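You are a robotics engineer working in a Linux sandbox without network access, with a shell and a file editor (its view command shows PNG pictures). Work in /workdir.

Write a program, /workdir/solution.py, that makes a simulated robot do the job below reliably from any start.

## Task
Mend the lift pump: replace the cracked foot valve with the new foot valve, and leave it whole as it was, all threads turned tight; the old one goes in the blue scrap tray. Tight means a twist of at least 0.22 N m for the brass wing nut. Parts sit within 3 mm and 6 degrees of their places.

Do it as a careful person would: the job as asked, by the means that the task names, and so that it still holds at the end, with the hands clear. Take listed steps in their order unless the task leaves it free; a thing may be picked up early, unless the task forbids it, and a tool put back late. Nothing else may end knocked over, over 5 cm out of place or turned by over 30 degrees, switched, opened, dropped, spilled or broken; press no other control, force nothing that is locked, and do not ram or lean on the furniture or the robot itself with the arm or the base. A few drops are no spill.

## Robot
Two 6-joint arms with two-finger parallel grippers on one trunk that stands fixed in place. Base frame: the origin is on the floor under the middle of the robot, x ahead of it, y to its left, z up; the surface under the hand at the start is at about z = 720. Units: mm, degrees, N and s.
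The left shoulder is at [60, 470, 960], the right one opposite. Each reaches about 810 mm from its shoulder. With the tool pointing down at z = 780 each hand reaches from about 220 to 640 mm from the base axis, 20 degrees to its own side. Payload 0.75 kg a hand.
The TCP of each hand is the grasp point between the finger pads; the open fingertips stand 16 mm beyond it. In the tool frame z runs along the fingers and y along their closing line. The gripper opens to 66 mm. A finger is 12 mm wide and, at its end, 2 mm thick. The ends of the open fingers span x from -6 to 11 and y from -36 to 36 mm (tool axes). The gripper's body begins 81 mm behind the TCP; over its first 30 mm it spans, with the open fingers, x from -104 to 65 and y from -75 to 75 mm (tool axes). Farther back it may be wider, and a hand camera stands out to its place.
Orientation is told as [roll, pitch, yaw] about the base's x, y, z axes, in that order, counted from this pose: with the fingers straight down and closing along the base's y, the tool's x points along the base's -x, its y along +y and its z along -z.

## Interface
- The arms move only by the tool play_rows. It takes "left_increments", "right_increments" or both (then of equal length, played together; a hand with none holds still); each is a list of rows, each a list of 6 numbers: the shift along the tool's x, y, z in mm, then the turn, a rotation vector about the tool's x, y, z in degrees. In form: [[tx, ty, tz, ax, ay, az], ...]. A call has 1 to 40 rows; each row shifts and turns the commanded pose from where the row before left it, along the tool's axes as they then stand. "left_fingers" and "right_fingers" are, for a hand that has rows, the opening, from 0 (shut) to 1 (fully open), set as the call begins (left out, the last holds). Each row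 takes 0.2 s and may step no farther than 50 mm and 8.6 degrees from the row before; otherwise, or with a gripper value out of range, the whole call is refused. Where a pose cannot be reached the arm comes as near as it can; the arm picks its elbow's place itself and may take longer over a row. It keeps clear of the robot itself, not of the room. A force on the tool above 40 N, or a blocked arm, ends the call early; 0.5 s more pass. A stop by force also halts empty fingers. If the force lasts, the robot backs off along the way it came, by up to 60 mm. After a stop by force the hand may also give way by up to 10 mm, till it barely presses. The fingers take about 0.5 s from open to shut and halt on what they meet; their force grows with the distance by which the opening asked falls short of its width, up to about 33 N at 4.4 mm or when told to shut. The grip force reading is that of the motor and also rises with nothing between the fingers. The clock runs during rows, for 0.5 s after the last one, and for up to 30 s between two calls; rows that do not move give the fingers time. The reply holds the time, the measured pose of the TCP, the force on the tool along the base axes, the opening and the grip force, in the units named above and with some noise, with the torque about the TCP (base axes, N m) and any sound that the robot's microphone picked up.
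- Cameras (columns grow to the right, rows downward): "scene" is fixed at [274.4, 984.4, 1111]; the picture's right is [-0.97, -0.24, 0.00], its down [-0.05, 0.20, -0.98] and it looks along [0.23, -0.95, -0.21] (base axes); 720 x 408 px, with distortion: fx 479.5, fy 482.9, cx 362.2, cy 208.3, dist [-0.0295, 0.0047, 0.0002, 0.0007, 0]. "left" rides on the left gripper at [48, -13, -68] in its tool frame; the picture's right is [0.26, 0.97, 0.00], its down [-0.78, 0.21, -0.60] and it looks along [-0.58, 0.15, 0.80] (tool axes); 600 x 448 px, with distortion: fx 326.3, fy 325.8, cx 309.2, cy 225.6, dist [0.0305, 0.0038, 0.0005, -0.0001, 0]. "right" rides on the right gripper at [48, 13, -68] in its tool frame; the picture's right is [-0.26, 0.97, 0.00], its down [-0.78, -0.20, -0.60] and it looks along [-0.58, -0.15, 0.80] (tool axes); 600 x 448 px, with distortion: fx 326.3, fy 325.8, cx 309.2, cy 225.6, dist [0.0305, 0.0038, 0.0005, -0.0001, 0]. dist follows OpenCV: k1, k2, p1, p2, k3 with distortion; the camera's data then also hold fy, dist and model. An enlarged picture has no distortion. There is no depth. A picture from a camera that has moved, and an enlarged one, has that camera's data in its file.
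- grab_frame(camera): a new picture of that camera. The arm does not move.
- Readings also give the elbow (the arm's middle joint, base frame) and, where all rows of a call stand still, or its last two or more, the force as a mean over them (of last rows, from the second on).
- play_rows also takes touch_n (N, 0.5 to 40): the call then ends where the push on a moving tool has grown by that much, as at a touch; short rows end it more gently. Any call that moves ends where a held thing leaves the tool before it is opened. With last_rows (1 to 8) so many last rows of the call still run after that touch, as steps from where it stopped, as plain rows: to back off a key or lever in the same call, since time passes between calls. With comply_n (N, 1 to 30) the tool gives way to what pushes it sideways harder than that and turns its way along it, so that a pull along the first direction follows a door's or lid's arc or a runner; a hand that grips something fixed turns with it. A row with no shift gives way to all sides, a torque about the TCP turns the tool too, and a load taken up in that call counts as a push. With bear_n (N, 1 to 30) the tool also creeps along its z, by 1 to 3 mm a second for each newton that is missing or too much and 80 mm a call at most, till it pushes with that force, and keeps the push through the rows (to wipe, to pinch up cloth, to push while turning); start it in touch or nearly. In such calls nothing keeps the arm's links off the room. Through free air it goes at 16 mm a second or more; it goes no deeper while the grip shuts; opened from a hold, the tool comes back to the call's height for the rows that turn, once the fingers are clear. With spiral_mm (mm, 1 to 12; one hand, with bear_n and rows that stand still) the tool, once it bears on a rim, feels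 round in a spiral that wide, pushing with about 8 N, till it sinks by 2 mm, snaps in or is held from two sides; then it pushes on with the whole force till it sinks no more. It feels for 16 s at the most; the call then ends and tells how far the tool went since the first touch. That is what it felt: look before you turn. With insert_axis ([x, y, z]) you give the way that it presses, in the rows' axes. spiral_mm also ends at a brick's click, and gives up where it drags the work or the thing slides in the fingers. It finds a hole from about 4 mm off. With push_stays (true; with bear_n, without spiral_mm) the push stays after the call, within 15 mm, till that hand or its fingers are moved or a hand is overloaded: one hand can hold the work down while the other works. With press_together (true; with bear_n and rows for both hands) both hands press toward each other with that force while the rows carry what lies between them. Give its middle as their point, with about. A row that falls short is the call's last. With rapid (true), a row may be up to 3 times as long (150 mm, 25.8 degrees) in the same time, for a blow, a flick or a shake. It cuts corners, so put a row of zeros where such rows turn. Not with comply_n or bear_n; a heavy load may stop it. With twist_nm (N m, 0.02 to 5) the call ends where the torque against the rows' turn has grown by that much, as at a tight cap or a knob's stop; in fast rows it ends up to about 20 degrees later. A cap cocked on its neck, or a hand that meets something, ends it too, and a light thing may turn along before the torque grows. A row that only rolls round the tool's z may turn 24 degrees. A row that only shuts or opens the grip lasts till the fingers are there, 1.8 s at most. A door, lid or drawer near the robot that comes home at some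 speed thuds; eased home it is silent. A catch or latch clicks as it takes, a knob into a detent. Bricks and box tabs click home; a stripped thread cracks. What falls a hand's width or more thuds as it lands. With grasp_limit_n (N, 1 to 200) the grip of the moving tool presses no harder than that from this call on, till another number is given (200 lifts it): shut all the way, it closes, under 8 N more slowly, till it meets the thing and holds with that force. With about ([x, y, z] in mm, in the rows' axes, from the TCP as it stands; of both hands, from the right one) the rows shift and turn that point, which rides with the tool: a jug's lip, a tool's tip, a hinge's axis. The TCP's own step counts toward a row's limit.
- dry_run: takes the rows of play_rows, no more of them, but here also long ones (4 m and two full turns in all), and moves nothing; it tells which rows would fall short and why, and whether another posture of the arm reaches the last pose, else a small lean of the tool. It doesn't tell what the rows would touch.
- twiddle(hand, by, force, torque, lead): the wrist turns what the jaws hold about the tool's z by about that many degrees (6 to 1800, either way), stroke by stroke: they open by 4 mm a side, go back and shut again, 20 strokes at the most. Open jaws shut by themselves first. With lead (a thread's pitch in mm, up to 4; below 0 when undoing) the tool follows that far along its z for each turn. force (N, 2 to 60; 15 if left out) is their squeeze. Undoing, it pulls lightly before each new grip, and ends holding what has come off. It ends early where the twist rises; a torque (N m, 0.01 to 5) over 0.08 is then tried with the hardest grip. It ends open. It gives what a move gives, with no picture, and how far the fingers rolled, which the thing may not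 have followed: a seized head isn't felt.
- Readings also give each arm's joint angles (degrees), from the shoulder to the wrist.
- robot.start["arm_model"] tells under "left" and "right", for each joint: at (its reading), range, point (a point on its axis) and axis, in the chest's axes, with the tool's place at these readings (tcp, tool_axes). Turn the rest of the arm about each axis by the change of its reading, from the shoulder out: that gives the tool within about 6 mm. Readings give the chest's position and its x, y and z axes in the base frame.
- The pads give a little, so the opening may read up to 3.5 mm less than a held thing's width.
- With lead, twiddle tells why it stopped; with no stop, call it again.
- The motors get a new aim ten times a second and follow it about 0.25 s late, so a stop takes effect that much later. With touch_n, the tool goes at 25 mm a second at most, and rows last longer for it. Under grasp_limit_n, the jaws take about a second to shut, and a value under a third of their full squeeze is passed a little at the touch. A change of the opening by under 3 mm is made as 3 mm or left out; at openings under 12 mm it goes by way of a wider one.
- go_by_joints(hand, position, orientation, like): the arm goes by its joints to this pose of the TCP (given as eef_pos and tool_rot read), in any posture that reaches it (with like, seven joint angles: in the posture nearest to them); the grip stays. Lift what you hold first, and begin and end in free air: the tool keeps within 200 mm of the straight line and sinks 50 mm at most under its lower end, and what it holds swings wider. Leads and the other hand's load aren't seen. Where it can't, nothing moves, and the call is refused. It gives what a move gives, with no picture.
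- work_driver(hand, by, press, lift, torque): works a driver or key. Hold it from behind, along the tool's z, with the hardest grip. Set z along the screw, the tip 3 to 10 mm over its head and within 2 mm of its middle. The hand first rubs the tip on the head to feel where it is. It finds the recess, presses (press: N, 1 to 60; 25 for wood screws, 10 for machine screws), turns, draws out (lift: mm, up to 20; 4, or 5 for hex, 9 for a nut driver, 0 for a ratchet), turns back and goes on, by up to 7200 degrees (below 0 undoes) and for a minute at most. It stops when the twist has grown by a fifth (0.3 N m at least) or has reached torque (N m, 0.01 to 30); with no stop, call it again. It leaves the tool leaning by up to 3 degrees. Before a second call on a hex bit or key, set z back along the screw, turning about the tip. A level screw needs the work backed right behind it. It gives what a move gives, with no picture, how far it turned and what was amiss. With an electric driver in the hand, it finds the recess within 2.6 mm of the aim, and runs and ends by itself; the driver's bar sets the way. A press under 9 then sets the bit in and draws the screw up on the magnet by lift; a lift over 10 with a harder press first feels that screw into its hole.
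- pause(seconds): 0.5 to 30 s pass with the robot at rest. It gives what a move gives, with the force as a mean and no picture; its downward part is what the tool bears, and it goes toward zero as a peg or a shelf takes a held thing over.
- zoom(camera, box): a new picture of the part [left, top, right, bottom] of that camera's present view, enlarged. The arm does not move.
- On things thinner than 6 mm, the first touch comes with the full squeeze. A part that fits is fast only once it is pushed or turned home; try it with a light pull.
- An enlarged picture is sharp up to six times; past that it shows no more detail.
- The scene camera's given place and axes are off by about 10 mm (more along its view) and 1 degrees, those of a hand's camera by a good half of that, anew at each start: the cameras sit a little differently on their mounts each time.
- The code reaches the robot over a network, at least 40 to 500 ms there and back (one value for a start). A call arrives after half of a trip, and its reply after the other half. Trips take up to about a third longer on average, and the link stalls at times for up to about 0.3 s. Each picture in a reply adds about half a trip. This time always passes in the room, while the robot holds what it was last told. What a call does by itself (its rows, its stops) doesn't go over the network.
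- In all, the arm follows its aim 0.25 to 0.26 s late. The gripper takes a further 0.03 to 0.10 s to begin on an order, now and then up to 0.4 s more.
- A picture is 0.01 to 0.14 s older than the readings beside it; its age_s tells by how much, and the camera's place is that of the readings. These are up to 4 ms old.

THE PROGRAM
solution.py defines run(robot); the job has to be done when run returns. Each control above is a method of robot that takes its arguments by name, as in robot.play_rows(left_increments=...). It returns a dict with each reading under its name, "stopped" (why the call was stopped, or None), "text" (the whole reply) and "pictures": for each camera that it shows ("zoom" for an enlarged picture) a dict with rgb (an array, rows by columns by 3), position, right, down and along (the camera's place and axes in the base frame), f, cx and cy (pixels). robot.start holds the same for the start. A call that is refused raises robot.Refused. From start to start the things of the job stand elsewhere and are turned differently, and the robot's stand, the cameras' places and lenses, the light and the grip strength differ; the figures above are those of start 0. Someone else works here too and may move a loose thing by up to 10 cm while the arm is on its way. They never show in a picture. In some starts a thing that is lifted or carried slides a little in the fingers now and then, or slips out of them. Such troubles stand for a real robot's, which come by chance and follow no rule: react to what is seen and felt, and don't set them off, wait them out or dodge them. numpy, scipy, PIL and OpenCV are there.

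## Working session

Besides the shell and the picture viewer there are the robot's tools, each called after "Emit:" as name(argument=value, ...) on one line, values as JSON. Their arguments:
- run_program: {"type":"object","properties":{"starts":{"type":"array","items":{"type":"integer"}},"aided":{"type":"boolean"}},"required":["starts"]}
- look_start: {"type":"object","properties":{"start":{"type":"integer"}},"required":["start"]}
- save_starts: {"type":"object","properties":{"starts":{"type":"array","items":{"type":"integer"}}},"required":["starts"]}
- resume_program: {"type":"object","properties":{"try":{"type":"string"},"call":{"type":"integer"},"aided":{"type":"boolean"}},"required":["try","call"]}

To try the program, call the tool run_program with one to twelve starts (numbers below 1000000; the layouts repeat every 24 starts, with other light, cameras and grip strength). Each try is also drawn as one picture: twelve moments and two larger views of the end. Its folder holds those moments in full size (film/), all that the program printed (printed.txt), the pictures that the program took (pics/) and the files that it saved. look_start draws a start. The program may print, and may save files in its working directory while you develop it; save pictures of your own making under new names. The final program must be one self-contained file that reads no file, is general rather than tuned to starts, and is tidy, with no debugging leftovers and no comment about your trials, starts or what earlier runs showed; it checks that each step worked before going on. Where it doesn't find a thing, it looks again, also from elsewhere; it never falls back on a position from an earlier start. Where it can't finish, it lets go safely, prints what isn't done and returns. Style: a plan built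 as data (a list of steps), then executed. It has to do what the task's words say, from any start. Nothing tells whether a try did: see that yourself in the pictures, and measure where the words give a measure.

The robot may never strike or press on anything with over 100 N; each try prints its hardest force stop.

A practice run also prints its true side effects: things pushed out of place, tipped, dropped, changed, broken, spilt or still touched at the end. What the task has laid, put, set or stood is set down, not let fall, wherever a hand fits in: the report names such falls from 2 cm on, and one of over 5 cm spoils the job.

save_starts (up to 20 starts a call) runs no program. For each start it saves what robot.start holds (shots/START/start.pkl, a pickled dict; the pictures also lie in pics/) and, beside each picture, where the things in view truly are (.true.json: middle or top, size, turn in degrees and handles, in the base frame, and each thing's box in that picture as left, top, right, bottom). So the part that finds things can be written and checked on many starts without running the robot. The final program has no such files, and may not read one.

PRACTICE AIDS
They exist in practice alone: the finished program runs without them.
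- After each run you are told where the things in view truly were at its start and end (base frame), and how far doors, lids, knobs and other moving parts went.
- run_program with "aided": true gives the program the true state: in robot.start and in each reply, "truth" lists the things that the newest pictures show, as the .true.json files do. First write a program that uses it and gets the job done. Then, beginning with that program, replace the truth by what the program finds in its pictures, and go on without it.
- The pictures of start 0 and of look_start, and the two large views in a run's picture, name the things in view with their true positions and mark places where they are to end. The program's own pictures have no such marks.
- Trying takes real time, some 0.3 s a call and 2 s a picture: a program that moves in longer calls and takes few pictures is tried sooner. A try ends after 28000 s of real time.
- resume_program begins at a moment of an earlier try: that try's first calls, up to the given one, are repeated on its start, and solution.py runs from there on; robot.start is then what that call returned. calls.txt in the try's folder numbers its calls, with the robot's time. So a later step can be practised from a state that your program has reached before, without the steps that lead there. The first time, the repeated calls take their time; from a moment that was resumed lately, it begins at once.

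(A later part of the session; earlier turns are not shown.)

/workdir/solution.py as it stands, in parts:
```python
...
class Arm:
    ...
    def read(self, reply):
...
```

```bash
cd /workdir && cat src/g_hand.py
```

```text
# ---------------------------------------------------------------- handling parts

class Grip(NamedTuple):
    tips: float  # height of the fingertips over the part's underside
    forward: float  # where the part's axis lies on the x of an upright tool
    width: float
    opening: float
    approach: float  # how far over the grip the fingers are clear of the part
    weight: float = 0.0
    yaws: tuple = tuple(range(0, 360, 15))


GRIPS = {
    "knob": Grip(18, 3, 34.5, 60, 24),
    "plunger": Grip(119, 3, 9, 34, 17),
    "nut": Grip(5, 0, 17.3, 49, 22, yaws=(90, 270)),
    "barrel": Grip(79, 3, 55, FULL_OPENING, 40, 5.5, (60, 120, 240, 300)),
    "valve": Grip(13, 3, 20.5, 33, 16, yaws=tuple(range(0, 360, 5))),
}
LEANING_ON_NUT = GRIPS["nut"]._replace(tips=3, forward=3, opening=34)
# For a part that lies anyhow: the height on its axis at which it is widest, and how far off the fingers are clear of it.
WAISTS = {"knob": (25, 36), "nut": (17, 28), "valve": (2, 44)}
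SEARCH_PLACES = np.array([(-170, 40), (-110, -260), (-110, 230), (-230, -120), (20, 170), (20, -170)])
LEANS = (0, -6, -12, -16, -20, -24, -28)


def hand_at(x, y, tips, yaw, lean=0.0, forward=0.0):
    """The tool's pose with its fingertips at this height, leant about their closing line."""
    return upright(x, y, tips, yaw) @ pose(turn=(0, lean, 0)) @ DOWN @ pose((-forward, 0, -TIP[2]))


def grasp_of(name, yaw, lean):
    """The tool's pose in a part's own frame."""
    grip = LEANING_ON_NUT if lean and kind_of(name) == "nut" else GRIPS[kind_of(name)]
    return hand_at(0, 0, grip.tips, yaw, lean, grip.forward)


def swivelled(T, turn):
    """A pose in the hand, turned about the fingertips."""
    return pose(TIP, turn) @ shifted(T, -TIP)


def any_way_round(T):
    return [T @ upright(0, 0, 0, yaw) for yaw in range(0, 360, 5)]


class Handler:
    """Finds, takes, carries and places parts."""

    def __init__(self, arm):
        self.arm, self.bench, self.grip = arm, Bench(arm), GRIPS["knob"]

    @property
    def held(self):
        return next(iter(self.bench.riders(HAND)), None)

    def grips(self):
        """Whether the fingers are as far apart as the part between them is wide."""
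        return abs(self.arm.opening - self.grip.width) < 4

    def is_loose(self, name):
        """Whether a part is neither on the pump nor in the hand."""
        there = self.bench.where(name)
        return name not in SEATS or name != self.held and (norm(gap(there, SEATS[name])[:2]) > 12 or not stands(there))

    def in_seat(self, name, within=2.5):
        """Whether a part sits within so many mm of its seat, the spout within twice as many degrees."""
        off = gap(self.bench.where(name), SEATS[name])
        return norm(off[:3]) < within and (name != "barrel" or abs(off[5]) < 2 * within) and name not in self.bench.riders(HAND)

    def anchors(self):
        """The pump's parts that are in their seats; they help to tell where the camera is."""
        return {name: SEATED for name in ("head", "barrel") if self.in_seat(name, 6)}

    # ---- seeing

    def watch(self, point, tips, yaws=range(0, 360, 30)):
        """Takes a picture of a place from this height."""
        points = self.bench.obstacles()
        views = [hand_at(point[0], point[1], tips, yaw, forward=-back) for yaw in yaws for back in (55, 120)]
        best = max(views, key=lambda T: self.ease(T, self.arm.opening, points, self.bench.riders(HAND), 0.1))
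        self.bench.travel(best, None if self.held else FULL_OPENING)
        return self.arm.picture()

    def find(self, name):
        """Seeks a loose part: where it was last, wherever its colours show, and all over the space by the pump."""
        ahead, visited = list(SEARCH_PLACES), []
        if name in self.bench.places:
            last = self.bench.where(name)[:2, 3]
            ahead = [last, *sorted(ahead, key=lambda place: norm(place - last))]
        ahead *= 2
        while ahead and len(visited) < 18:
            place = ahead.pop(0)
            again = any(norm(place - other) < 30 for other in visited)
            visited.append(place)
            try:
                shot = self.watch(place, 260, (-90, 90)) if again else self.watch(place, 170)
            except Slip:
                raise
            except Trouble:
                continue
            hints = [hint for hint in self.bench.hints(name, shot, place, 330) if hint[0] < 170]
            if self.bench.spot(name, shot, hints):
                return
            ahead = [hint[:2] for hint in hints[:1] if all(norm(hint[:2] - other) > 40 for other in visited)] + ahead
        raise Trouble(f"the {name} is nowhere to be seen")

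    def sight(self, name, shot=None):
        """Looks for a part at or near its known place."""
        bench, shot = self.bench, shot or self.arm.picture()
        there = bench.where(name)
        if self.is_loose(name):
            place = (*middle_of(name, there)[:2], apply(there, SKINS[name])[:, 2].min())
            return bench.spot(name, shot, [place], [there]) or bench.spot(name, shot, bench.hints(name, shot, place, 130))
        if kind_of(name) == "nut":
            on_rod = upright(*SEATS[name][:2, 3], there[2, 3], yaw_of(there))
            guesses = [{name: on_rod @ upright(0, 0, 0, yaw)} for yaw in (0, -25, 25, -55, 55, 90)]
            return name in bench.look({name: ON_ROD, **self.anchors()}, 3, guesses, shot)
        anchors = {other: SEATED for other in self.anchors() if other not in (name, *bench.riders(name))}
        if name in ("plunger", "knob"):
            heights = [there[2, 3] - SEATS[name][2, 3], *np.linspace(0, PLUNGER_STROKE, 7)]
            return name in bench.look({name: SLIDING, **anchors}, 4, [{name: raised(SEATS[name], h)} for h in heights], shot)
        guesses = [{}] + [{name: there @ upright(0, 0, 0, yaw)} for yaw in (-9, 9) if name == "barrel"]
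        return name in bench.look({name: SEATED if self.in_seat(name, 6) else SHIFTED, **anchors}, 4, guesses, shot)

    def side_views(self, name):
        """Pictures of a part's known place from its right and from its left, each taken when it is asked for."""
        x, y, z = middle_of(name, self.bench.where(name))
        return (self.watch((x, y), max(170, z + 100), (45 * side, 75 * side)) for side in SIDES)

    def locate(self, name):
        """Looks for a part from where the hand is; then, if it should be on the pump, from two sides; then all over."""
        if self.sight(name):
            return
        if self.is_loose(name) or not any(self.sight(name, shot) for shot in self.side_views(name)):
            if kind_of(name) not in HEADINGS:
                raise Trouble(f"the {name} is not seen")
            self.find(name)

    def is_home(self, name, within=2.5):
        self.locate(name)
        return self.in_seat(name, within)

    def survey(self, barrel):
        """Looks from three sides at a barrel that has fallen, for the jolt shifts the head on it."""
        self.bench.head_play = JOLTED
        self.find(barrel)
        for shot in self.side_views(barrel):
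            self.sight(barrel, shot)
        self.bench.head_play = RIDING

    def check_hold(self, others=None):
        """Measures how the held part sits in the fingers."""
        bench, name = self.bench, self.held
        loose = {**bench.with_head(name, IN_HAND), **(others or {})}
        swung = [{name: swivelled(bench.places[name], (0, angle, 0)) @ upright(0, 0, 0, spin)}
                 for spin in ((0, -22, 22) if kind_of(name) == "nut" else [0]) for angle in (0, -12, 12, -24, 24)]
        if not (self.grips() and (name in bench.look(loose, 4) or name in bench.look(loose, 8, swung))):
            raise Trouble(f"the {name} is not in the fingers as it should be")

    # ---- choosing

    def ease(self, tool, opening, points, cargo=(), strain=3.0):
        """How well the hand fits at a pose: its room in mm, less for a long reach or a far turn of the wrist."""
        arm, roll = self.arm, self.arm.roll_at(tool)
        return (min(self.bench.room(tool, opening, points, cargo), 22) - strain * max(0, arm.stretch(tool) - arm.REACH + 2)
                - 3 * max(0, abs(roll) - 160) - 0.01 * abs(roll) - 0.015 * abs(roll - arm.q[5]))

    def upright_grasp(self, name, destinations=(), rise=30.0):
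        """The most upright grasp that has room, and reach to rise this far, here and at one of the destinations."""
        grip, points, there = GRIPS[kind_of(name)], self.bench.obstacles([name]), self.bench.where(name)

        def ease(tool):
            return min(self.ease(raised(tool, height), grip.opening, points) for height in (0, rise))

        rated = [(-99, -99, None)]
        for lean in LEANS:
            grasps = sorted((grasp_of(name, yaw, lean) for yaw in grip.yaws), key=lambda G: -ease(there @ G))
            for G in grasps[:1 if len(grip.yaws) > 4 else 4]:
                if self.is_loose(name) and not self.arm.can_take(there @ G):
                    continue
                both = min(ease(there @ G), max(max(ease(T @ G) for T in destinations or [there]), -4))
                hides_spout = name == "barrel" and G[0, 0] > 0
                rated.append((min(both, 8) + 0.02 * both - 0.12 * abs(lean) - 2 * hides_spout, ease(there @ G), G))
            if max(entry[0] for entry in rated) > 5:
                break
        _, room, grasp = max(rated, key=lambda entry: entry[0])
        if room < (1 if self.is_loose(name) and kind_of(name) in WAISTS else -6):
            raise Cramped(f"the hand has no room at the {name}")
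        return grip, grasp

    def most_promising(self, rated, what):
        """Of (rating, tool pose, thing), the thing with the best rating whose pose the joints can take."""
        for rating, tool, thing in sorted(rated, key=lambda entry: -entry[0]):
            if rating > -25 and self.arm.can_take(tool) and self.arm.can_take(raised(tool, 40)):
                return thing
        raise Trouble(f"the hand has no room to {what}")

    def rough_grasp(self, name):
        """Any grasp that has room; best, on a fallen part, is one across its axis and leant the way it has fallen."""
        (waist, approach), points, there = WAISTS[kind_of(name)], self.bench.obstacles([name]), self.bench.where(name)
        body, tilt, rated = apply(there, SKINS[name]), tilt_of(there), []
        heading = np.degrees(np.arctan2(there[1, 2], there[0, 2])) if 25 < tilt < 155 else yaw_of(there)
        for turn in range(0, 360, 30):
            across = not stands(there) and (turn % 180 == 0 or tilt > 155 and kind_of(name) != "nut")
            point = apply(there, (0, 0, waist)) if across else middle_of(name, there)
            for lean in range(-42, 43, 7):
                tool = hand_at(*point, heading + turn, lean, 3) @ pose((0, 0, 8))
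                tool = raised(tool, max(0, body[:, 2].min() - 1 - apply(tool, FINGERS[1][0].points)[:, 2].min()))
                local = apply(inv(tool), body)
                opening = min(FULL_OPENING, 2 * np.abs(local[np.abs(local[:, 0] - 3) < 14, 1]).max() + 16)
                ease = min(self.ease(tool @ pose((0, 0, -back)), opening, points) for back in (0, approach + 25))
                gain = -50 - abs(lean) / 4 if not across else abs(lean) if tilt > 155 else lean * np.cos(np.radians(turn))
                rating = min(3 * ease, 12 + 0.1 * ease) + 0.2 * min(gain, max(tilt - 55, 0))
                rated.append((rating, tool, (Grip(waist, 3, np.nan, opening, approach), inv(there) @ tool)))
        return self.most_promising(rated, f"take the {name}")

    def most_upright(self, name, place):
        """The most nearly upright pose in which the hand can bring the held part to a place."""
        points, rated = self.bench.obstacles(), []
        for yaw in range(0, 360, 20):
            for lean in range(-48, 49, 6):
                T = resting(name, hand_at(0, 0, 0, yaw, lean) @ self.bench.places[name], place)
                tool = self.tool_for(name, T)
                next_grasp = hand_at(*place[:2], 15, yaw, -0.8 * lean)
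                ease = min(self.ease(G, self.grip.opening, points) for G in (tool, tool if stands(T) else next_grasp))
                rated.append((min(3 * ease, 15 + 0.1 * ease) - 0.15 * tilt_of(T) - 0.02 * abs(lean), tool, T))
        return self.most_promising(rated, f"stand the {name} up")

    def free_place(self, name, margin=0.0):
        """A place on the table near the pump that leaves the hand room, both there and at all other things."""
        arm, bench, tall = self.arm, self.bench, name == "barrel"
        points = np.vstack([apply(bench.where(other), SKINS[other])[::3] for other in bench.places
                            if other not in bench.riders(HAND)])
        need, rated = np.where(points[:, 2] > 70, 105, 55) + 50 * tall + margin, []
        for x, y in ((x, y) for x in range(-260, 1, 20) for y in range(-260, 301, 20)):
            ahead = apply(inv(arm.calibration.stand()), (x, y, 0))[0]
            stretch = arm.stretch(hand_at(x, y, 100 + 100 * tall, 0))
            spare = min((norm(points[:, :2] - (x, y)) - need).min(), ahead - 310 - margin,
                        arm.REACH - 25 - margin - stretch, stretch - 290)
            rated.append((min(spare, 15) * 4 - 0.5 * np.hypot(x, y), x, y))
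        return np.array([*max(rated)[1:], 0.0])

    def tool_for(self, name, T):
        """The tool's pose that gives the held part, or one that rides on it, this pose."""
        return T @ inv(self.bench.where(name, tool=np.eye(4)))

    def easiest(self, name, poses, strain=3.0):
        points = self.bench.obstacles()
        return max(poses, key=lambda T: self.ease(self.tool_for(name, T), self.grip.opening, points, strain=strain))

    # ---- taking

    def adjust(self, goal, within, name):
        """Moves the hand a short way to a goal over a part, as exactly as the room about it allows."""
        arm, bench = self.arm, self.bench
        goal = arm.within_reach(goal)
        if bench.room(raised(goal, 15), arm.opening, bench.obstacles([name]), bench.riders(HAND)) > 11:
            return arm.settle(goal, within)
        for _ in range(3):
            off = gap(arm.tool, goal)
            if norm(off[:2]) > max(within, 1.2) or abs(off[2]) > 2:
                arm.move(goal, speed=40)

    def close_in(self, name, choose):
        """Brings the open fingers round a part, looking twice on the way. `choose` gives the grip and the grasp."""
        arm, bench = self.arm, self.bench
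        stood = stands(bench.where(name))

        def hover(height):
            tool = bench.where(name) @ grasp
            return raised(tool, height) if grip in GRIPS.values() or not self.is_loose(name) else tool @ pose((0, 0, -height))

        def is_still_there(within):
            before = hover(0)
            self.locate(name)
            if stands(bench.where(name)) != stood:
                raise Trouble(f"the {name} does not lie as it seemed to")
            off = gap(before, hover(0))
            return norm(off[:3]) < within and norm(off[3:]) < 20 and norm(gap(arm.tool, before)[:3]) < grip.approach + 45

        for _ in range(6):
            grip, grasp = choose()
            self.grip = grip
            bench.travel(hover(grip.approach + 25), grip.opening)
            if is_still_there(20):
                self.adjust(hover(grip.approach), 1.5, name)
                if is_still_there(5):
                    self.adjust(hover(grip.approach), 1.2, name)
                    arm.feel(hover(0), speed=40)
                    return arm.touch_up(hover(0))
        raise Trouble(f"the hand could not be lined up with the {name}")

    def shut_on(self, name):
        self.arm.grip(0)
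        if not self.grips():
            raise Trouble(f"the fingers missed the {name}")

    def hold(self, name):
        """Notes that the part is in the hand, midway between the fingers, which square it if it is nearly so."""
        self.bench.put(name, self.bench.where(name), HAND)
        T = self.bench.places[name]
        if abs(T[1, 2]) < 0.4:
            T = swivelled(T, np.degrees(np.cross(T[:3, 2], T[:3, 2] * (1, 0, 1))))
        self.bench.places[name] = shifted(T, (0, -middle_of(name, T)[1], 0))
        self.arm.load = self.grip.weight

    def reach_for(self, name, destinations=(), rise=30.0):
        """Shuts the fingers on a part that stands upright."""
        self.close_in(name, lambda: self.upright_grasp(name, destinations, rise))
        self.shut_on(name)

    def is_handy(self, name):
        """Whether a part stands upright where the hand has room for it."""
        try:
            return stands(self.bench.where(name)) and bool(self.upright_grasp(name))
        except Cramped:
            return False

    def make_handy(self, name):
        """Brings a loose part into the open and stands it up: it is taken leaning one way and set down leaning the other."""
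        for _ in range(7):
            if kind_of(name) not in WAISTS or not self.is_loose(name) or self.is_handy(name):
                return
            self.close_in(name, lambda: self.rough_grasp(name))
            if 3 < self.arm.grip(0) < self.grip.opening - 4:
                self.hold(name)
                self.arm.move(raised(self.arm.tool, 35), speed=60)
                self.lay_aside()
            else:
                self.back_off()
            self.locate(name)
        raise Trouble(f"the {name} could not be stood up in the open")

    def suits(self, name, destinations):
        """Whether the hand, as it holds a part, has room to bring it to one of these poses."""
        points = self.bench.obstacles()
        return any(self.ease(self.tool_for(name, T), self.grip.opening, points) > 4 for T in destinations)

    def pick_up(self, name, destinations=(), rise=30.0):
        """Lifts a part, unless it is in the hand already. A hold that suits no destination is changed in the open."""
        for last in (False, True):
            if self.held != name:
                self.make_handy(name)
                self.reach_for(name, destinations, rise)
                self.hold(name)
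                self.arm.move(raised(self.arm.tool, 28), speed=60)
            self.check_hold()
            if last or not destinations or self.suits(name, destinations):
                return
            self.park(name)

    # ---- placing

    def back_off(self):
        """Opens the fingers and draws them up clear of the part. Empty ones, which could jam, open afterward."""
        arm = self.arm
        arm.load = 0.0
        arm.relax()
        if arm.opening > 3 and arm.grip(self.grip.opening) < self.grip.opening - 4:
            arm.grip(arm.opening - 3)
        arm.move(raised(arm.tool, self.grip.approach + 12), speed=60)
        if arm.opening < self.grip.opening - 4:
            arm.grip(self.grip.opening)

    def set_down(self, name, place, by_sight=True):
        """Lowers the held part till it rests in this pose, and lets it go."""
        arm, bench = self.arm, self.bench
        floor = apply(place, SKINS[name])[:, 2].min()
        bench.travel(self.tool_for(name, raised(place, 36)))
        if by_sight:
            self.check_hold()
        arm.move(self.tool_for(name, raised(place, 10)), speed=60)
        sunk = raised(arm.tool, floor - 5 - apply(bench.where(name), SKINS[name])[:, 2].min())
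        arm.load = 0.0
        arm.feel(sunk)
        there = bench.where(name)
        turn = upright(0, 0, 0, yaw_of(there)) if stands(place) else there
        bench.put(name, resting(name, turn, (*middle_of(name, there)[:2], floor)))
        self.back_off()

    def park(self, name):
        """Sees to it that a part which is off the pump stands on the table."""
        if self.held == name:
            self.set_down(name, self.easiest(name, any_way_round(pose(self.free_place(name)))))
        self.locate(name)
        self.make_handy(name)

    def line_up(self, name, T, within, others=None):
        """Brings the held part to a pose in free air, by sight."""
        for _ in range(4):
            self.check_hold(others)
            off = gap(self.bench.where(name), T)
            if norm(off[:2]) < within and abs(off[2]) < 2.5 and norm(off[3:]) < 1.5:
                return
            self.adjust(self.tool_for(name, T), within * 0.7, name)

    def insert(self, name, seat, force, within):
        """Lowers the held part to its seat and presses on it. Tells whether it is down, to within this height."""
        arm, bench = self.arm, self.bench
        if arm.feel(raised(arm.tool, seat[2, 3] - bench.where(name)[2, 3]), speed=20):
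            raise Trouble(f"something is in the way of the {name}")
        arm.bear(-force - arm.load)
        self.check_hold(self.anchors())
        off = gap(seat, bench.where(name))
        return -3 < off[2] < within and norm(off[:2]) < 3.5

    def lay_aside(self):
        """Sets the held part down at a free place, as nearly upright as the hand can."""
        name = self.held
        self.set_down(name, self.most_upright(name, self.free_place(name, 45)), by_sight=False)

    def rises(self):
        """Lifts the hand a little. Tells whether what it holds has let it."""
        before = self.arm.tool
        self.arm.feel(raised(before, 22))
        return self.arm.tool[2, 3] > before[2, 3] + 7

    def recover(self, trouble, afresh):
        """Gets the hand clear after a trouble, and finds a part that has left the fingers or is stuck fast.

        A part that is still held is kept, unless the step is to begin afresh or the hold has changed.
        """
        bench, name = self.bench, self.held
        if name is None:
            return self.back_off()
        if self.arm.opening > 3 and not isinstance(trouble, Slip) and self.rises():
            if self.grips() and not afresh:
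                return
            self.lay_aside()
        else:
            there = bench.where(name)
            seated = norm(gap(there, SEATS[name])[:2]) < 12
            height = THREAD_TOP if kind_of(name) == "nut" else SEATS[name][2, 3]
            bench.put(name, upright(*there[:2, 3], height if seated else 0, yaw_of(there)))
            self.back_off()
            if name == "barrel" and not seated:
                return self.survey(name)
        self.locate(name)
```

```bash
cd /workdir && cat src/h_job.py
```

```text
# ---------------------------------------------------------------- the job

TIGHT_READING = 0.65  # N m at the wrist, its friction included: well over the 0.22 that a nut needs
BARREL_LIFT, BARREL_EXIT = 34.0, (-100, 0, 5)
NUTS = ("left nut", "right nut")


def start_looking(robot):
    """Finds the pump, takes the nearer arm for the work, and learns where its camera sits."""
    arms = [Arm(robot, hand) for hand in ("left", "right")]
    for view, doubt in first_views(robot, arms):
        fit = find_pump(view, raised(view.given, -TABLE_Z), doubt, (500, 0), 550, range(0, 360, 45))
        if fit:
            break
    else:
        raise Trouble("the pump is nowhere to be seen")
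    arm, idle = sorted(arms, key=lambda a: norm(a.shoulder[:2] - fit.pump[:2, 3]))
    if abs(idle.tool[1, 3] - idle.shoulder[1]) > 100:
        idle.move(hand_at(380, idle.shoulder[1], max(idle.tool[2, 3] - TIP[2], 300), 0))
    arm.calibration = Calibration(arm.chain, raised(fit.pump, TABLE_Z), arm.given_mount, np.eye(6))
    return arm


def first_views(robot, arms):
    """Pictures of the table, from more and more places, with how far off each camera may be."""
    scene, hand = [10, 10, 12, 1, 1, 1], [10, 10, 10, 3, 3, 3]
    yield View(robot.start["pictures"]["scene"]), scene
    yield View(robot.grab_frame(camera="scene")["pictures"]["scene"]), scene
    for share in (0.7, 0.35, 1.0):
        for arm in arms:
            arm.move(hand_at(330, share * arm.shoulder[1], 330, 0))
            yield arm.picture()[0], hand


class Job(Handler):
    """The steps of the repair. Each raises Trouble unless it has worked."""

    def measure_pump(self):
        """Learns where the camera sits on the hand, and where the hand truly is, from all sides of the pump."""
        arm, bench = self.arm, self.bench
        for x, y, yaw in ((-150, 0, 0), (-130, 130, -60), (-130, -130, 60), (-220, 0, 0)):
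            arm.move(hand_at(x, y, 280, yaw), opening=FULL_OPENING)
            shots = [(arm.picture(), arm.opening)]
            arm.grip(24)
            shots.append((arm.picture(), arm.opening))
            arm.grip(FULL_OPENING)
            mount = find_mount([(shot[0], opening) for shot, opening in shots], arm.given_mount)
            (view, q), _ = shots[0]
            fit = mount and find_pump(view, arm.calibration.tool(q) @ mount[0], [4, 4, 4, 3, 3, 3], (0, 0), 250, (0, -25, 25))
            if fit:
                break
        else:
            raise Trouble("the hand's camera does not find the pump")
        arm.calibration = Calibration(arm.chain, inv(arm.calibration.stand()) @ fit.pump, *mount)
        good = "base" in bench.look(self.anchors(), shot=(view, q), eye=inv(fit.pump) @ fit.camera)
        for x, y, tips, yaw in ((-60, 130, 225, -75), (-90, -110, 225, 75), (-120, 0, 190, 0)):
            bench.travel(hand_at(x, y, tips, yaw))
            good += "base" in bench.look(self.anchors(), 12)
        if good < 3:
            raise Trouble("the pictures of the pump do not agree")

    def take_off(self, name, loosen):
        """Frees a part from the pump, unless it is free already, and stands it on the table."""
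        if self.held != name and not self.is_loose(name):
            loosen(self, name)
        self.park(name)

    def pull_off(self, knob):
        """The knob is a push fit: it draws the plunger up to the head, then comes off."""
        arm, bench = self.arm, self.bench
        self.reach_for(knob, rise=SEATS[knob][2, 3] + PLUNGER_STROKE + 32 - bench.where(knob)[2, 3])
        self.hold(knob)
        start = raised(arm.tool, SEATS[knob][2, 3] - bench.where(knob)[2, 3])
        bench.put("plunger", raised(SEATS["plunger"], PLUNGER_STROKE))
        arm.load = 4.0
        arm.feel(raised(start, PLUNGER_STROKE))
        arm.load = 0.0
        for pull in (15, 20, 25, 30, 34):
            if arm.bear(pull, 5, start) or arm.tool[2, 3] > start[2, 3] + PLUNGER_STROKE + 12:
                break
        if arm.tool[2, 3] < start[2, 3] + PLUNGER_STROKE + 8:
            bench.put(knob, raised(SEATS[knob], PLUNGER_STROKE))
            raise Trouble("the knob does not come off")
        arm.move(raised(start, PLUNGER_STROKE + 32))
        self.check_hold()

    def lower_plunger(self):
        """Pushes the plunger down by its rod, harder and harder, till it stands on the foot valve."""
        arm, bench, seat = self.arm, self.bench, SEATS["plunger"]
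        for _ in range(4):
            self.reach_for("plunger", [seat], 0)
            bottom = raised(arm.tool, seat[2, 3] - bench.where("plunger")[2, 3])
            arm.load = -4.0
            arm.feel(bottom, speed=25)
            arm.load = 0.0
            for force in (8, 12, 16, 20, 24):
                before = arm.tool[2, 3]
                arm.bear(-force, over=bottom)
                if arm.tool[2, 3] < bottom[2, 3] + 1 and arm.tool[2, 3] > before - 1:
                    break
            bench.put("plunger", raised(seat, max(0, arm.tool[2, 3] - bottom[2, 3])))
            self.back_off()
            if self.is_home("plunger"):
                return
        raise Trouble("the plunger does not go down")

    def nut_grasp(self, nut, way):
        """The grasp across a nut's wings that leaves the wrist most room to turn this way, leant if it is far off."""
        arm, there = self.arm, self.bench.where(nut)
        for grip in (GRIPS["nut"], LEANING_ON_NUT):
            tools = [arm.within_reach(there @ hand_at(0, 0, grip.tips, yaw, 0, grip.forward)) for yaw in grip.yaws]
            tool = min((T for T in tools if abs(arm.roll_at(T)) < arm.ROLL), key=lambda T: way * arm.roll_at(T))
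            if not leans(tool):
                break
        over_head = apply(tool, TIP)[2] - SEATS[nut][2, 3]
        return grip, inv(there) @ raised(tool, max(0, (5 if leans(tool) else 6.2) - over_head))

    def grip_nut(self, nut, way):
        """Takes a nut anew for a stroke this way. Upright fingers just roll back round it; leaning ones are lifted."""
        grip, grasp = self.nut_grasp(nut, way)
        off = norm(gap(self.arm.tool, self.bench.where(nut) @ grasp)[:3])
        if not (off < 14 and grip == GRIPS["nut"] and self.rolls_back(nut, way)):
            if off < 28:
                self.back_off()
            self.close_in(nut, lambda: self.nut_grasp(nut, way))
        self.shut_on(nut)

    def rolls_back(self, nut, way):
        """Opens the fingers and rolls them back round the nut. Tells whether that went freely."""
        arm, bench = self.arm, self.bench
        arm.relax()
        arm.grip(GRIPS["nut"].opening)
        for first in (True, False):
            goal = bench.where(nut) @ self.nut_grasp(nut, way)[1]
            angle = arm.roll_at(goal) - arm.roll_at(arm.tool)
            if abs(angle) > 6:
                arm.touch_up(goal @ upright(0, 0, 0, angle))
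                if arm.roll(angle, twist_nm=0.3):
                    return False
            if first and not self.sight(nut):
                return False
        arm.touch_up(goal)
        return True

    def angle_to(self, nut, height):
        """How far a nut has to turn on its thread to get to a height."""
        return (height - self.bench.where(nut)[2, 3]) / PITCH * 360

    def turn(self, nut, angle, **options):
        """Turns the gripped nut by this angle, or as far as the wrist can. Gives why it stopped, if it did.

        Leaning fingers would climb up the nut as it turns, so they bear down on it.
        """
        arm, bench = self.arm, self.bench
        if leans(arm.tool):
            arm.bear(-3, 1)
        if arm.opening < self.grip.width / 2:
            raise Trouble(f"the fingers slid off the {nut}")
        before, there = arm.q[5], bench.where(nut)
        stopped = arm.roll(np.clip(angle, -arm.ROLL - before, arm.ROLL - before), **options)
        done = arm.q[5] - before
        height = np.clip(there[2, 3] + PITCH * done / 360, SEATS[nut][2, 3], THREAD_TOP)
        bench.put(nut, upright(*SEATS[nut][:2, 3], height, yaw_of(there) + done))
        return stopped

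    def comes_off(self, nut):
        """Tries a light pull on the gripped nut, and lifts it away if it keeps following."""
        arm, bench = self.arm, self.bench
        arm.relax()
        tool, there = arm.tool, bench.where(nut)
        for rise in (4, 11):
            arm.bear(9 if leans(tool) else 7)
            if arm.tool[2, 3] < tool[2, 3] + rise:
                arm.relax()
                return False
        bench.put(nut, arm.tool @ inv(tool) @ there)
        self.hold(nut)
        arm.feel(raised(tool, 30))
        return True

    def unscrew(self, nut):
        """Turns a nut till a pull takes it off. Leaning fingers, which would cock a free nut, try it more often."""
        arm = self.arm
        for stroke in range(40):
            if stroke == 0 or arm.q[5] > arm.ROLL - 20:
                self.grip_nut(nut, 1)
            self.turn(nut, max(self.angle_to(nut, THREAD_TOP) - 150, 45) if leans(arm.tool) else 360)
            if self.angle_to(nut, THREAD_TOP) < 430 and self.comes_off(nut):
                return self.check_hold()
        raise Trouble(f"the {nut} does not come off")

    def lift_out(self, barrel):
        """Lifts the barrel till its head is off the tie rods, then draws it out between them."""
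        arm, bench = self.arm, self.bench
        for name in ("head", "plunger"):
            bench.put(name, bench.where(barrel) @ inv(SEATS[barrel]) @ SEATS[name], barrel)
        self.reach_for(barrel, rise=BARREL_LIFT)
        self.hold(barrel)
        goal = arm.tool
        for _ in range(3):
            goal[2, 3] = arm.tool[2, 3] + SEATS[barrel][2, 3] + BARREL_LIFT - bench.where(barrel)[2, 3]
            arm.feel(goal)
            arm.touch_up(goal)
            self.check_hold()
            if bench.where("head")[2, 3] > ROD_TOP + 7:
                return arm.move(shifted(arm.tool, BARREL_EXIT), speed=80)
        raise Trouble("the barrel does not come up")

    def is_scrapped(self):
        there = self.bench.where("old valve")
        return self.held != "old valve" and self.bench.over_tray(middle_of("old valve", there)) and there[2, 3] < 35

    def scrap_old_valve(self):
        bench, name = self.bench, "old valve"
        if self.held != name:
            if self.is_scrapped() and not self.is_handy(name):
                return
            self.find("tray")
        self.pick_up(name)
        for _ in range(5):
            tray = bench.where("tray")
            places = [T for x in (0, -6, 6) for y in (0, -15, 15) for T in any_way_round(tray @ upright(x, y, TRAY_FLOOR))[::3]]
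            place = self.easiest(name, places, strain=0.3)
            bench.travel(self.tool_for(name, raised(place, 90)))
            self.locate("tray")
            if norm(gap(tray, bench.where("tray"))[:2]) < 12:
                break
        else:
            raise Trouble("the hand could not be lined up with the tray")
        self.set_down(name, bench.where("tray") @ inv(tray) @ place)
        self.locate(name)
        if not self.is_scrapped():
            raise Trouble("the old valve is not in the tray")

    def fit_in(self, name, hover, force, within):
        """Takes a round part, lines it up this high over its seat, and lowers it in."""
        arm, bench = self.arm, self.bench
        self.pick_up(name, any_way_round(SEATS[name]))
        seat = self.easiest(name, any_way_round(raised(SEATS[name], hover + 10))) @ pose((0, 0, -hover - 10))
        bench.travel(self.tool_for(name, raised(seat, hover + 10)))
        for _ in range(4):
            self.line_up(name, raised(seat, hover), 1.1, self.anchors())
            over = arm.tool
            if self.insert(name, seat, force, within):
                bench.put(name, bench.where(name))
                return self.back_off()
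            arm.feel(over)
        raise Trouble(f"the {name} does not go into its place")

    def seat_new_valve(self):
        self.fit_in("new valve", 18, 4, 2.5)
        if not self.is_home("new valve"):
            raise Trouble("the new valve is not in its seat")

    def head_is_threaded(self):
        """Whether both ears of the head are down over the tie rods, not hanging on their ends."""
        if "head" not in self.bench.look({"head": HANGING}, 5):
            raise Trouble("the head is not seen")
        return apply(self.bench.where("head"), [(0, side * ROD_Y, 0) for side in SIDES])[:, 2].max() < ROD_TOP - 2

    def thread_head(self):
        """Lowers the barrel till the head that rides on it has taken both tie rods."""
        arm, bench = self.arm, self.bench
        for _ in range(5):
            self.line_up("head", upright(0, 0, ROD_TOP + 6), 0.8)
            over, riding = arm.tool, bench.places["head"]
            arm.feel(raised(over, ROD_TOP - 6 - bench.where("head")[2, 3]), speed=20)
            for radius in (2.0, 3.5, None):
                if self.head_is_threaded():
                    return
                if radius:
                    arm.rub(radius)
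            arm.feel(over)
            bench.places["head"] = riding
        raise Trouble("the head does not go over the tie rods")

    def seat_barrel(self):
        arm, bench, name = self.arm, self.bench, "barrel"
        if self.held != name and not self.is_loose(name):
            self.lift_out(name)
        self.pick_up(name, [SEATS[name]], BARREL_LIFT)
        over = raised(SEATS["head"], BARREL_LIFT)
        bench.travel(shifted(self.tool_for("head", over), BARREL_EXIT))
        self.check_hold()
        arm.move(raised(self.tool_for("head", over), 5), speed=60)
        self.thread_head()
        for force in (6, 10, 16, 24):
            arm.feel(self.tool_for(name, raised(SEATS[name], 12)), speed=20)
            if self.insert(name, SEATS[name], force, 2.5) and abs(yaw_of(bench.where(name))) < 3:
                break
        else:
            raise Trouble("the barrel does not go into its seat")
        for part in ("head", name):
            bench.put(part, bench.where(part))
        bench.put("plunger", SEATS["plunger"])
        self.back_off()
        if not (self.is_home("head") and self.is_home(name)):
            raise Trouble("the barrel and its head are not down")

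    def start_nut(self, nut):
        """Sets a nut on its tie rod and turns it till the thread holds."""
        arm, bench = self.arm, self.bench
        if self.held != nut and not self.is_loose(nut):
            self.unscrew(nut)
        ways = any_way_round(upright(*SEATS[nut][:2, 3], THREAD_TOP))
        self.pick_up(nut, ways[::3], 25)
        start = self.easiest(nut, [T for T in ways if -10 < arm.roll_at(self.tool_for(nut, T)) < 160])
        bench.travel(self.tool_for(nut, raised(start, 25)))
        for _ in range(5):
            self.line_up(nut, raised(start, 8), 1.0, self.anchors())
            over = arm.tool
            if not self.insert(nut, start, 6, 1.3):
                arm.feel(raised(over, 4))
                continue
            self.turn(nut, -80 if leans(arm.tool) else -180)
            if not self.comes_off(nut):
                return
        raise Trouble(f"the {nut} does not take its thread")

    def run_down(self, nut):
        """Runs a nut down to just over the head, which one tight nut alone would tip."""
        stopped = None
        for _ in range(20):
            self.grip_nut(nut, -1)
            angle = self.angle_to(nut, SEATS[nut][2, 3] + 0.15)
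            if angle > (-300 if stopped else -70):
                return self.back_off()
            stopped = self.turn(nut, angle, twist_nm=0.25)
        raise Trouble(f"the {nut} does not run down")

    def is_tight(self, nut):
        """Turns the gripped nut on in small steps till the wrist feels the full twist."""
        for _ in range(20):
            if abs(self.arm.reading("wrist_torque")[2]) > TIGHT_READING:
                return True
            self.turn(nut, -4)
        return False

    def tighten(self, nut):
        for _ in range(20):
            self.grip_nut(nut, -1)
            near = self.bench.where(nut)[2, 3] < SEATS[nut][2, 3] + 2
            if self.turn(nut, -360, step=10 if near else 23, twist_nm=0.25) and self.is_tight(nut):
                break
        else:
            raise Trouble(f"the {nut} does not get tight")
        self.back_off()
        if not self.is_home(nut, 1.5):
            raise Trouble(f"the {nut} is tight but not down")

    def put_knob_on(self):
        self.arm.heard.clear()
        if self.held == "knob" or self.is_loose("knob"):
            self.fit_in("knob", 23, 8, 8)

    def press_knob(self):
        """Presses on the knob with shut fingertips, harder and harder, till it snaps home."""
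        arm, bench = self.arm, self.bench
        tip = bench.where("knob")[2, 3] + SKINS["knob"][:, 2].max()
        top = arm.within_reach(hand_at(0, 0, tip, yaw_of(arm.tool), forward=TIP[0]))
        bench.travel(raised(top, 12), 0)
        self.adjust(raised(top, 8), 1.5, "knob")
        arm.feel(top, speed=20)
        for force in (8, 14, 20, 26, 31, 35):
            if any("snap" in sound for sound in arm.heard) or arm.bear(-force, 4, top):
                break
        arm.relax()
        arm.move(raised(top, 30), speed=60)
        arm.grip(FULL_OPENING)
        if not self.is_home("knob"):
            raise Trouble("the knob is not home")

    def check_tray(self):
        for name in ("tray", "old valve"):
            self.find(name)
        if not self.is_scrapped():
            self.scrap_old_valve()

    def inspect(self):
        """Looks the pump over from three sides, and leaves the hand clear of all."""
        bench, parts = self.bench, ["barrel", "head", "knob", *NUTS]
        seen = set()
        for x, y, yaw in ((-90, -110, 60), (-60, 130, -75), (-130, 0, 0)):
            bench.travel(hand_at(x, y, 250, yaw))
            seen |= set(bench.look({name: ON_ROD if name in NUTS else SHIFTED for name in parts}))
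        for name in parts:
            if name not in seen or not self.in_seat(name, 3):
                raise Trouble(f"the {name} is not in its place")

    def let_go(self):
        """Leaves the hand empty and clear when the job cannot be finished."""
        if self.held and self.arm.opening > 3:
            self.lay_aside()
        else:
            self.back_off()
        self.bench.travel(hand_at(-130, 0, 250, 0))


PLAN = [
    ("measure the pump", Job.measure_pump),
    ("find the new valve", Job.find, "new valve"),
    ("find the tray", Job.find, "tray"),
    ("pull the knob off", Job.take_off, "knob", Job.pull_off),
    ("push the plunger down", Job.lower_plunger),
    ("unscrew the left wing nut", Job.take_off, "left nut", Job.unscrew),
    ("unscrew the right wing nut", Job.take_off, "right nut", Job.unscrew),
    ("lift off the barrel with its head and plunger", Job.take_off, "barrel", Job.lift_out),
    ("lay the cracked valve in the tray", Job.scrap_old_valve),
    ("seat the new valve", Job.seat_new_valve),
    ("put the barrel back with its head and plunger", Job.seat_barrel),
    ("start the left wing nut", Job.start_nut, "left nut"),
    ("run the left wing nut down", Job.run_down, "left nut"),
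    ("start the right wing nut", Job.start_nut, "right nut"),
    ("screw the right wing nut tight", Job.tighten, "right nut"),
    ("screw the left wing nut tight", Job.tighten, "left nut"),
    ("try the right wing nut again", Job.tighten, "right nut"),
    ("put the knob on the plunger", Job.put_knob_on),
    ("press the knob home", Job.press_knob),
    ("see that the cracked valve lies in the tray", Job.check_tray),
    ("look the pump over", Job.inspect),
]
TRIES = 6


def attempt(job, step, things, refused):
    """Tries a step till it works. Gives the last trouble if it never does."""
    trouble = None
    for number in range(TRIES):
        try:
            if trouble:
                job.recover(trouble, afresh=number % 2 == 0)
            step(job, *things)
            return None
        except (Trouble, refused) as error:
            trouble = error
            print(f"  {trouble}")
    return trouble


def run(robot):
    try:
        job = Job(start_looking(robot))
    except (Trouble, robot.Refused) as trouble:
        return print(f"Nothing is done: {trouble}.")
    for number, (words, step, *things) in enumerate(PLAN):
        print(words)
        trouble = attempt(job, step, things, robot.Refused)
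        if trouble:
            attempt(job, Job.let_go, (), robot.Refused)
            return print(f"Stopped: {trouble}. Not done: {'; '.join(words for words, *_ in PLAN[number:])}.")
    print("The pump is mended and the cracked valve lies in the tray.")
```

```bash
cd /workdir && cat src_049/[a-h]_*.py > solution.py && cp solution.py final_050.py && python -c "import ast;ast.parse(open('solution.py').read())" && wc solution.py
```

```text
 2001 11774 96540 solution.py
```

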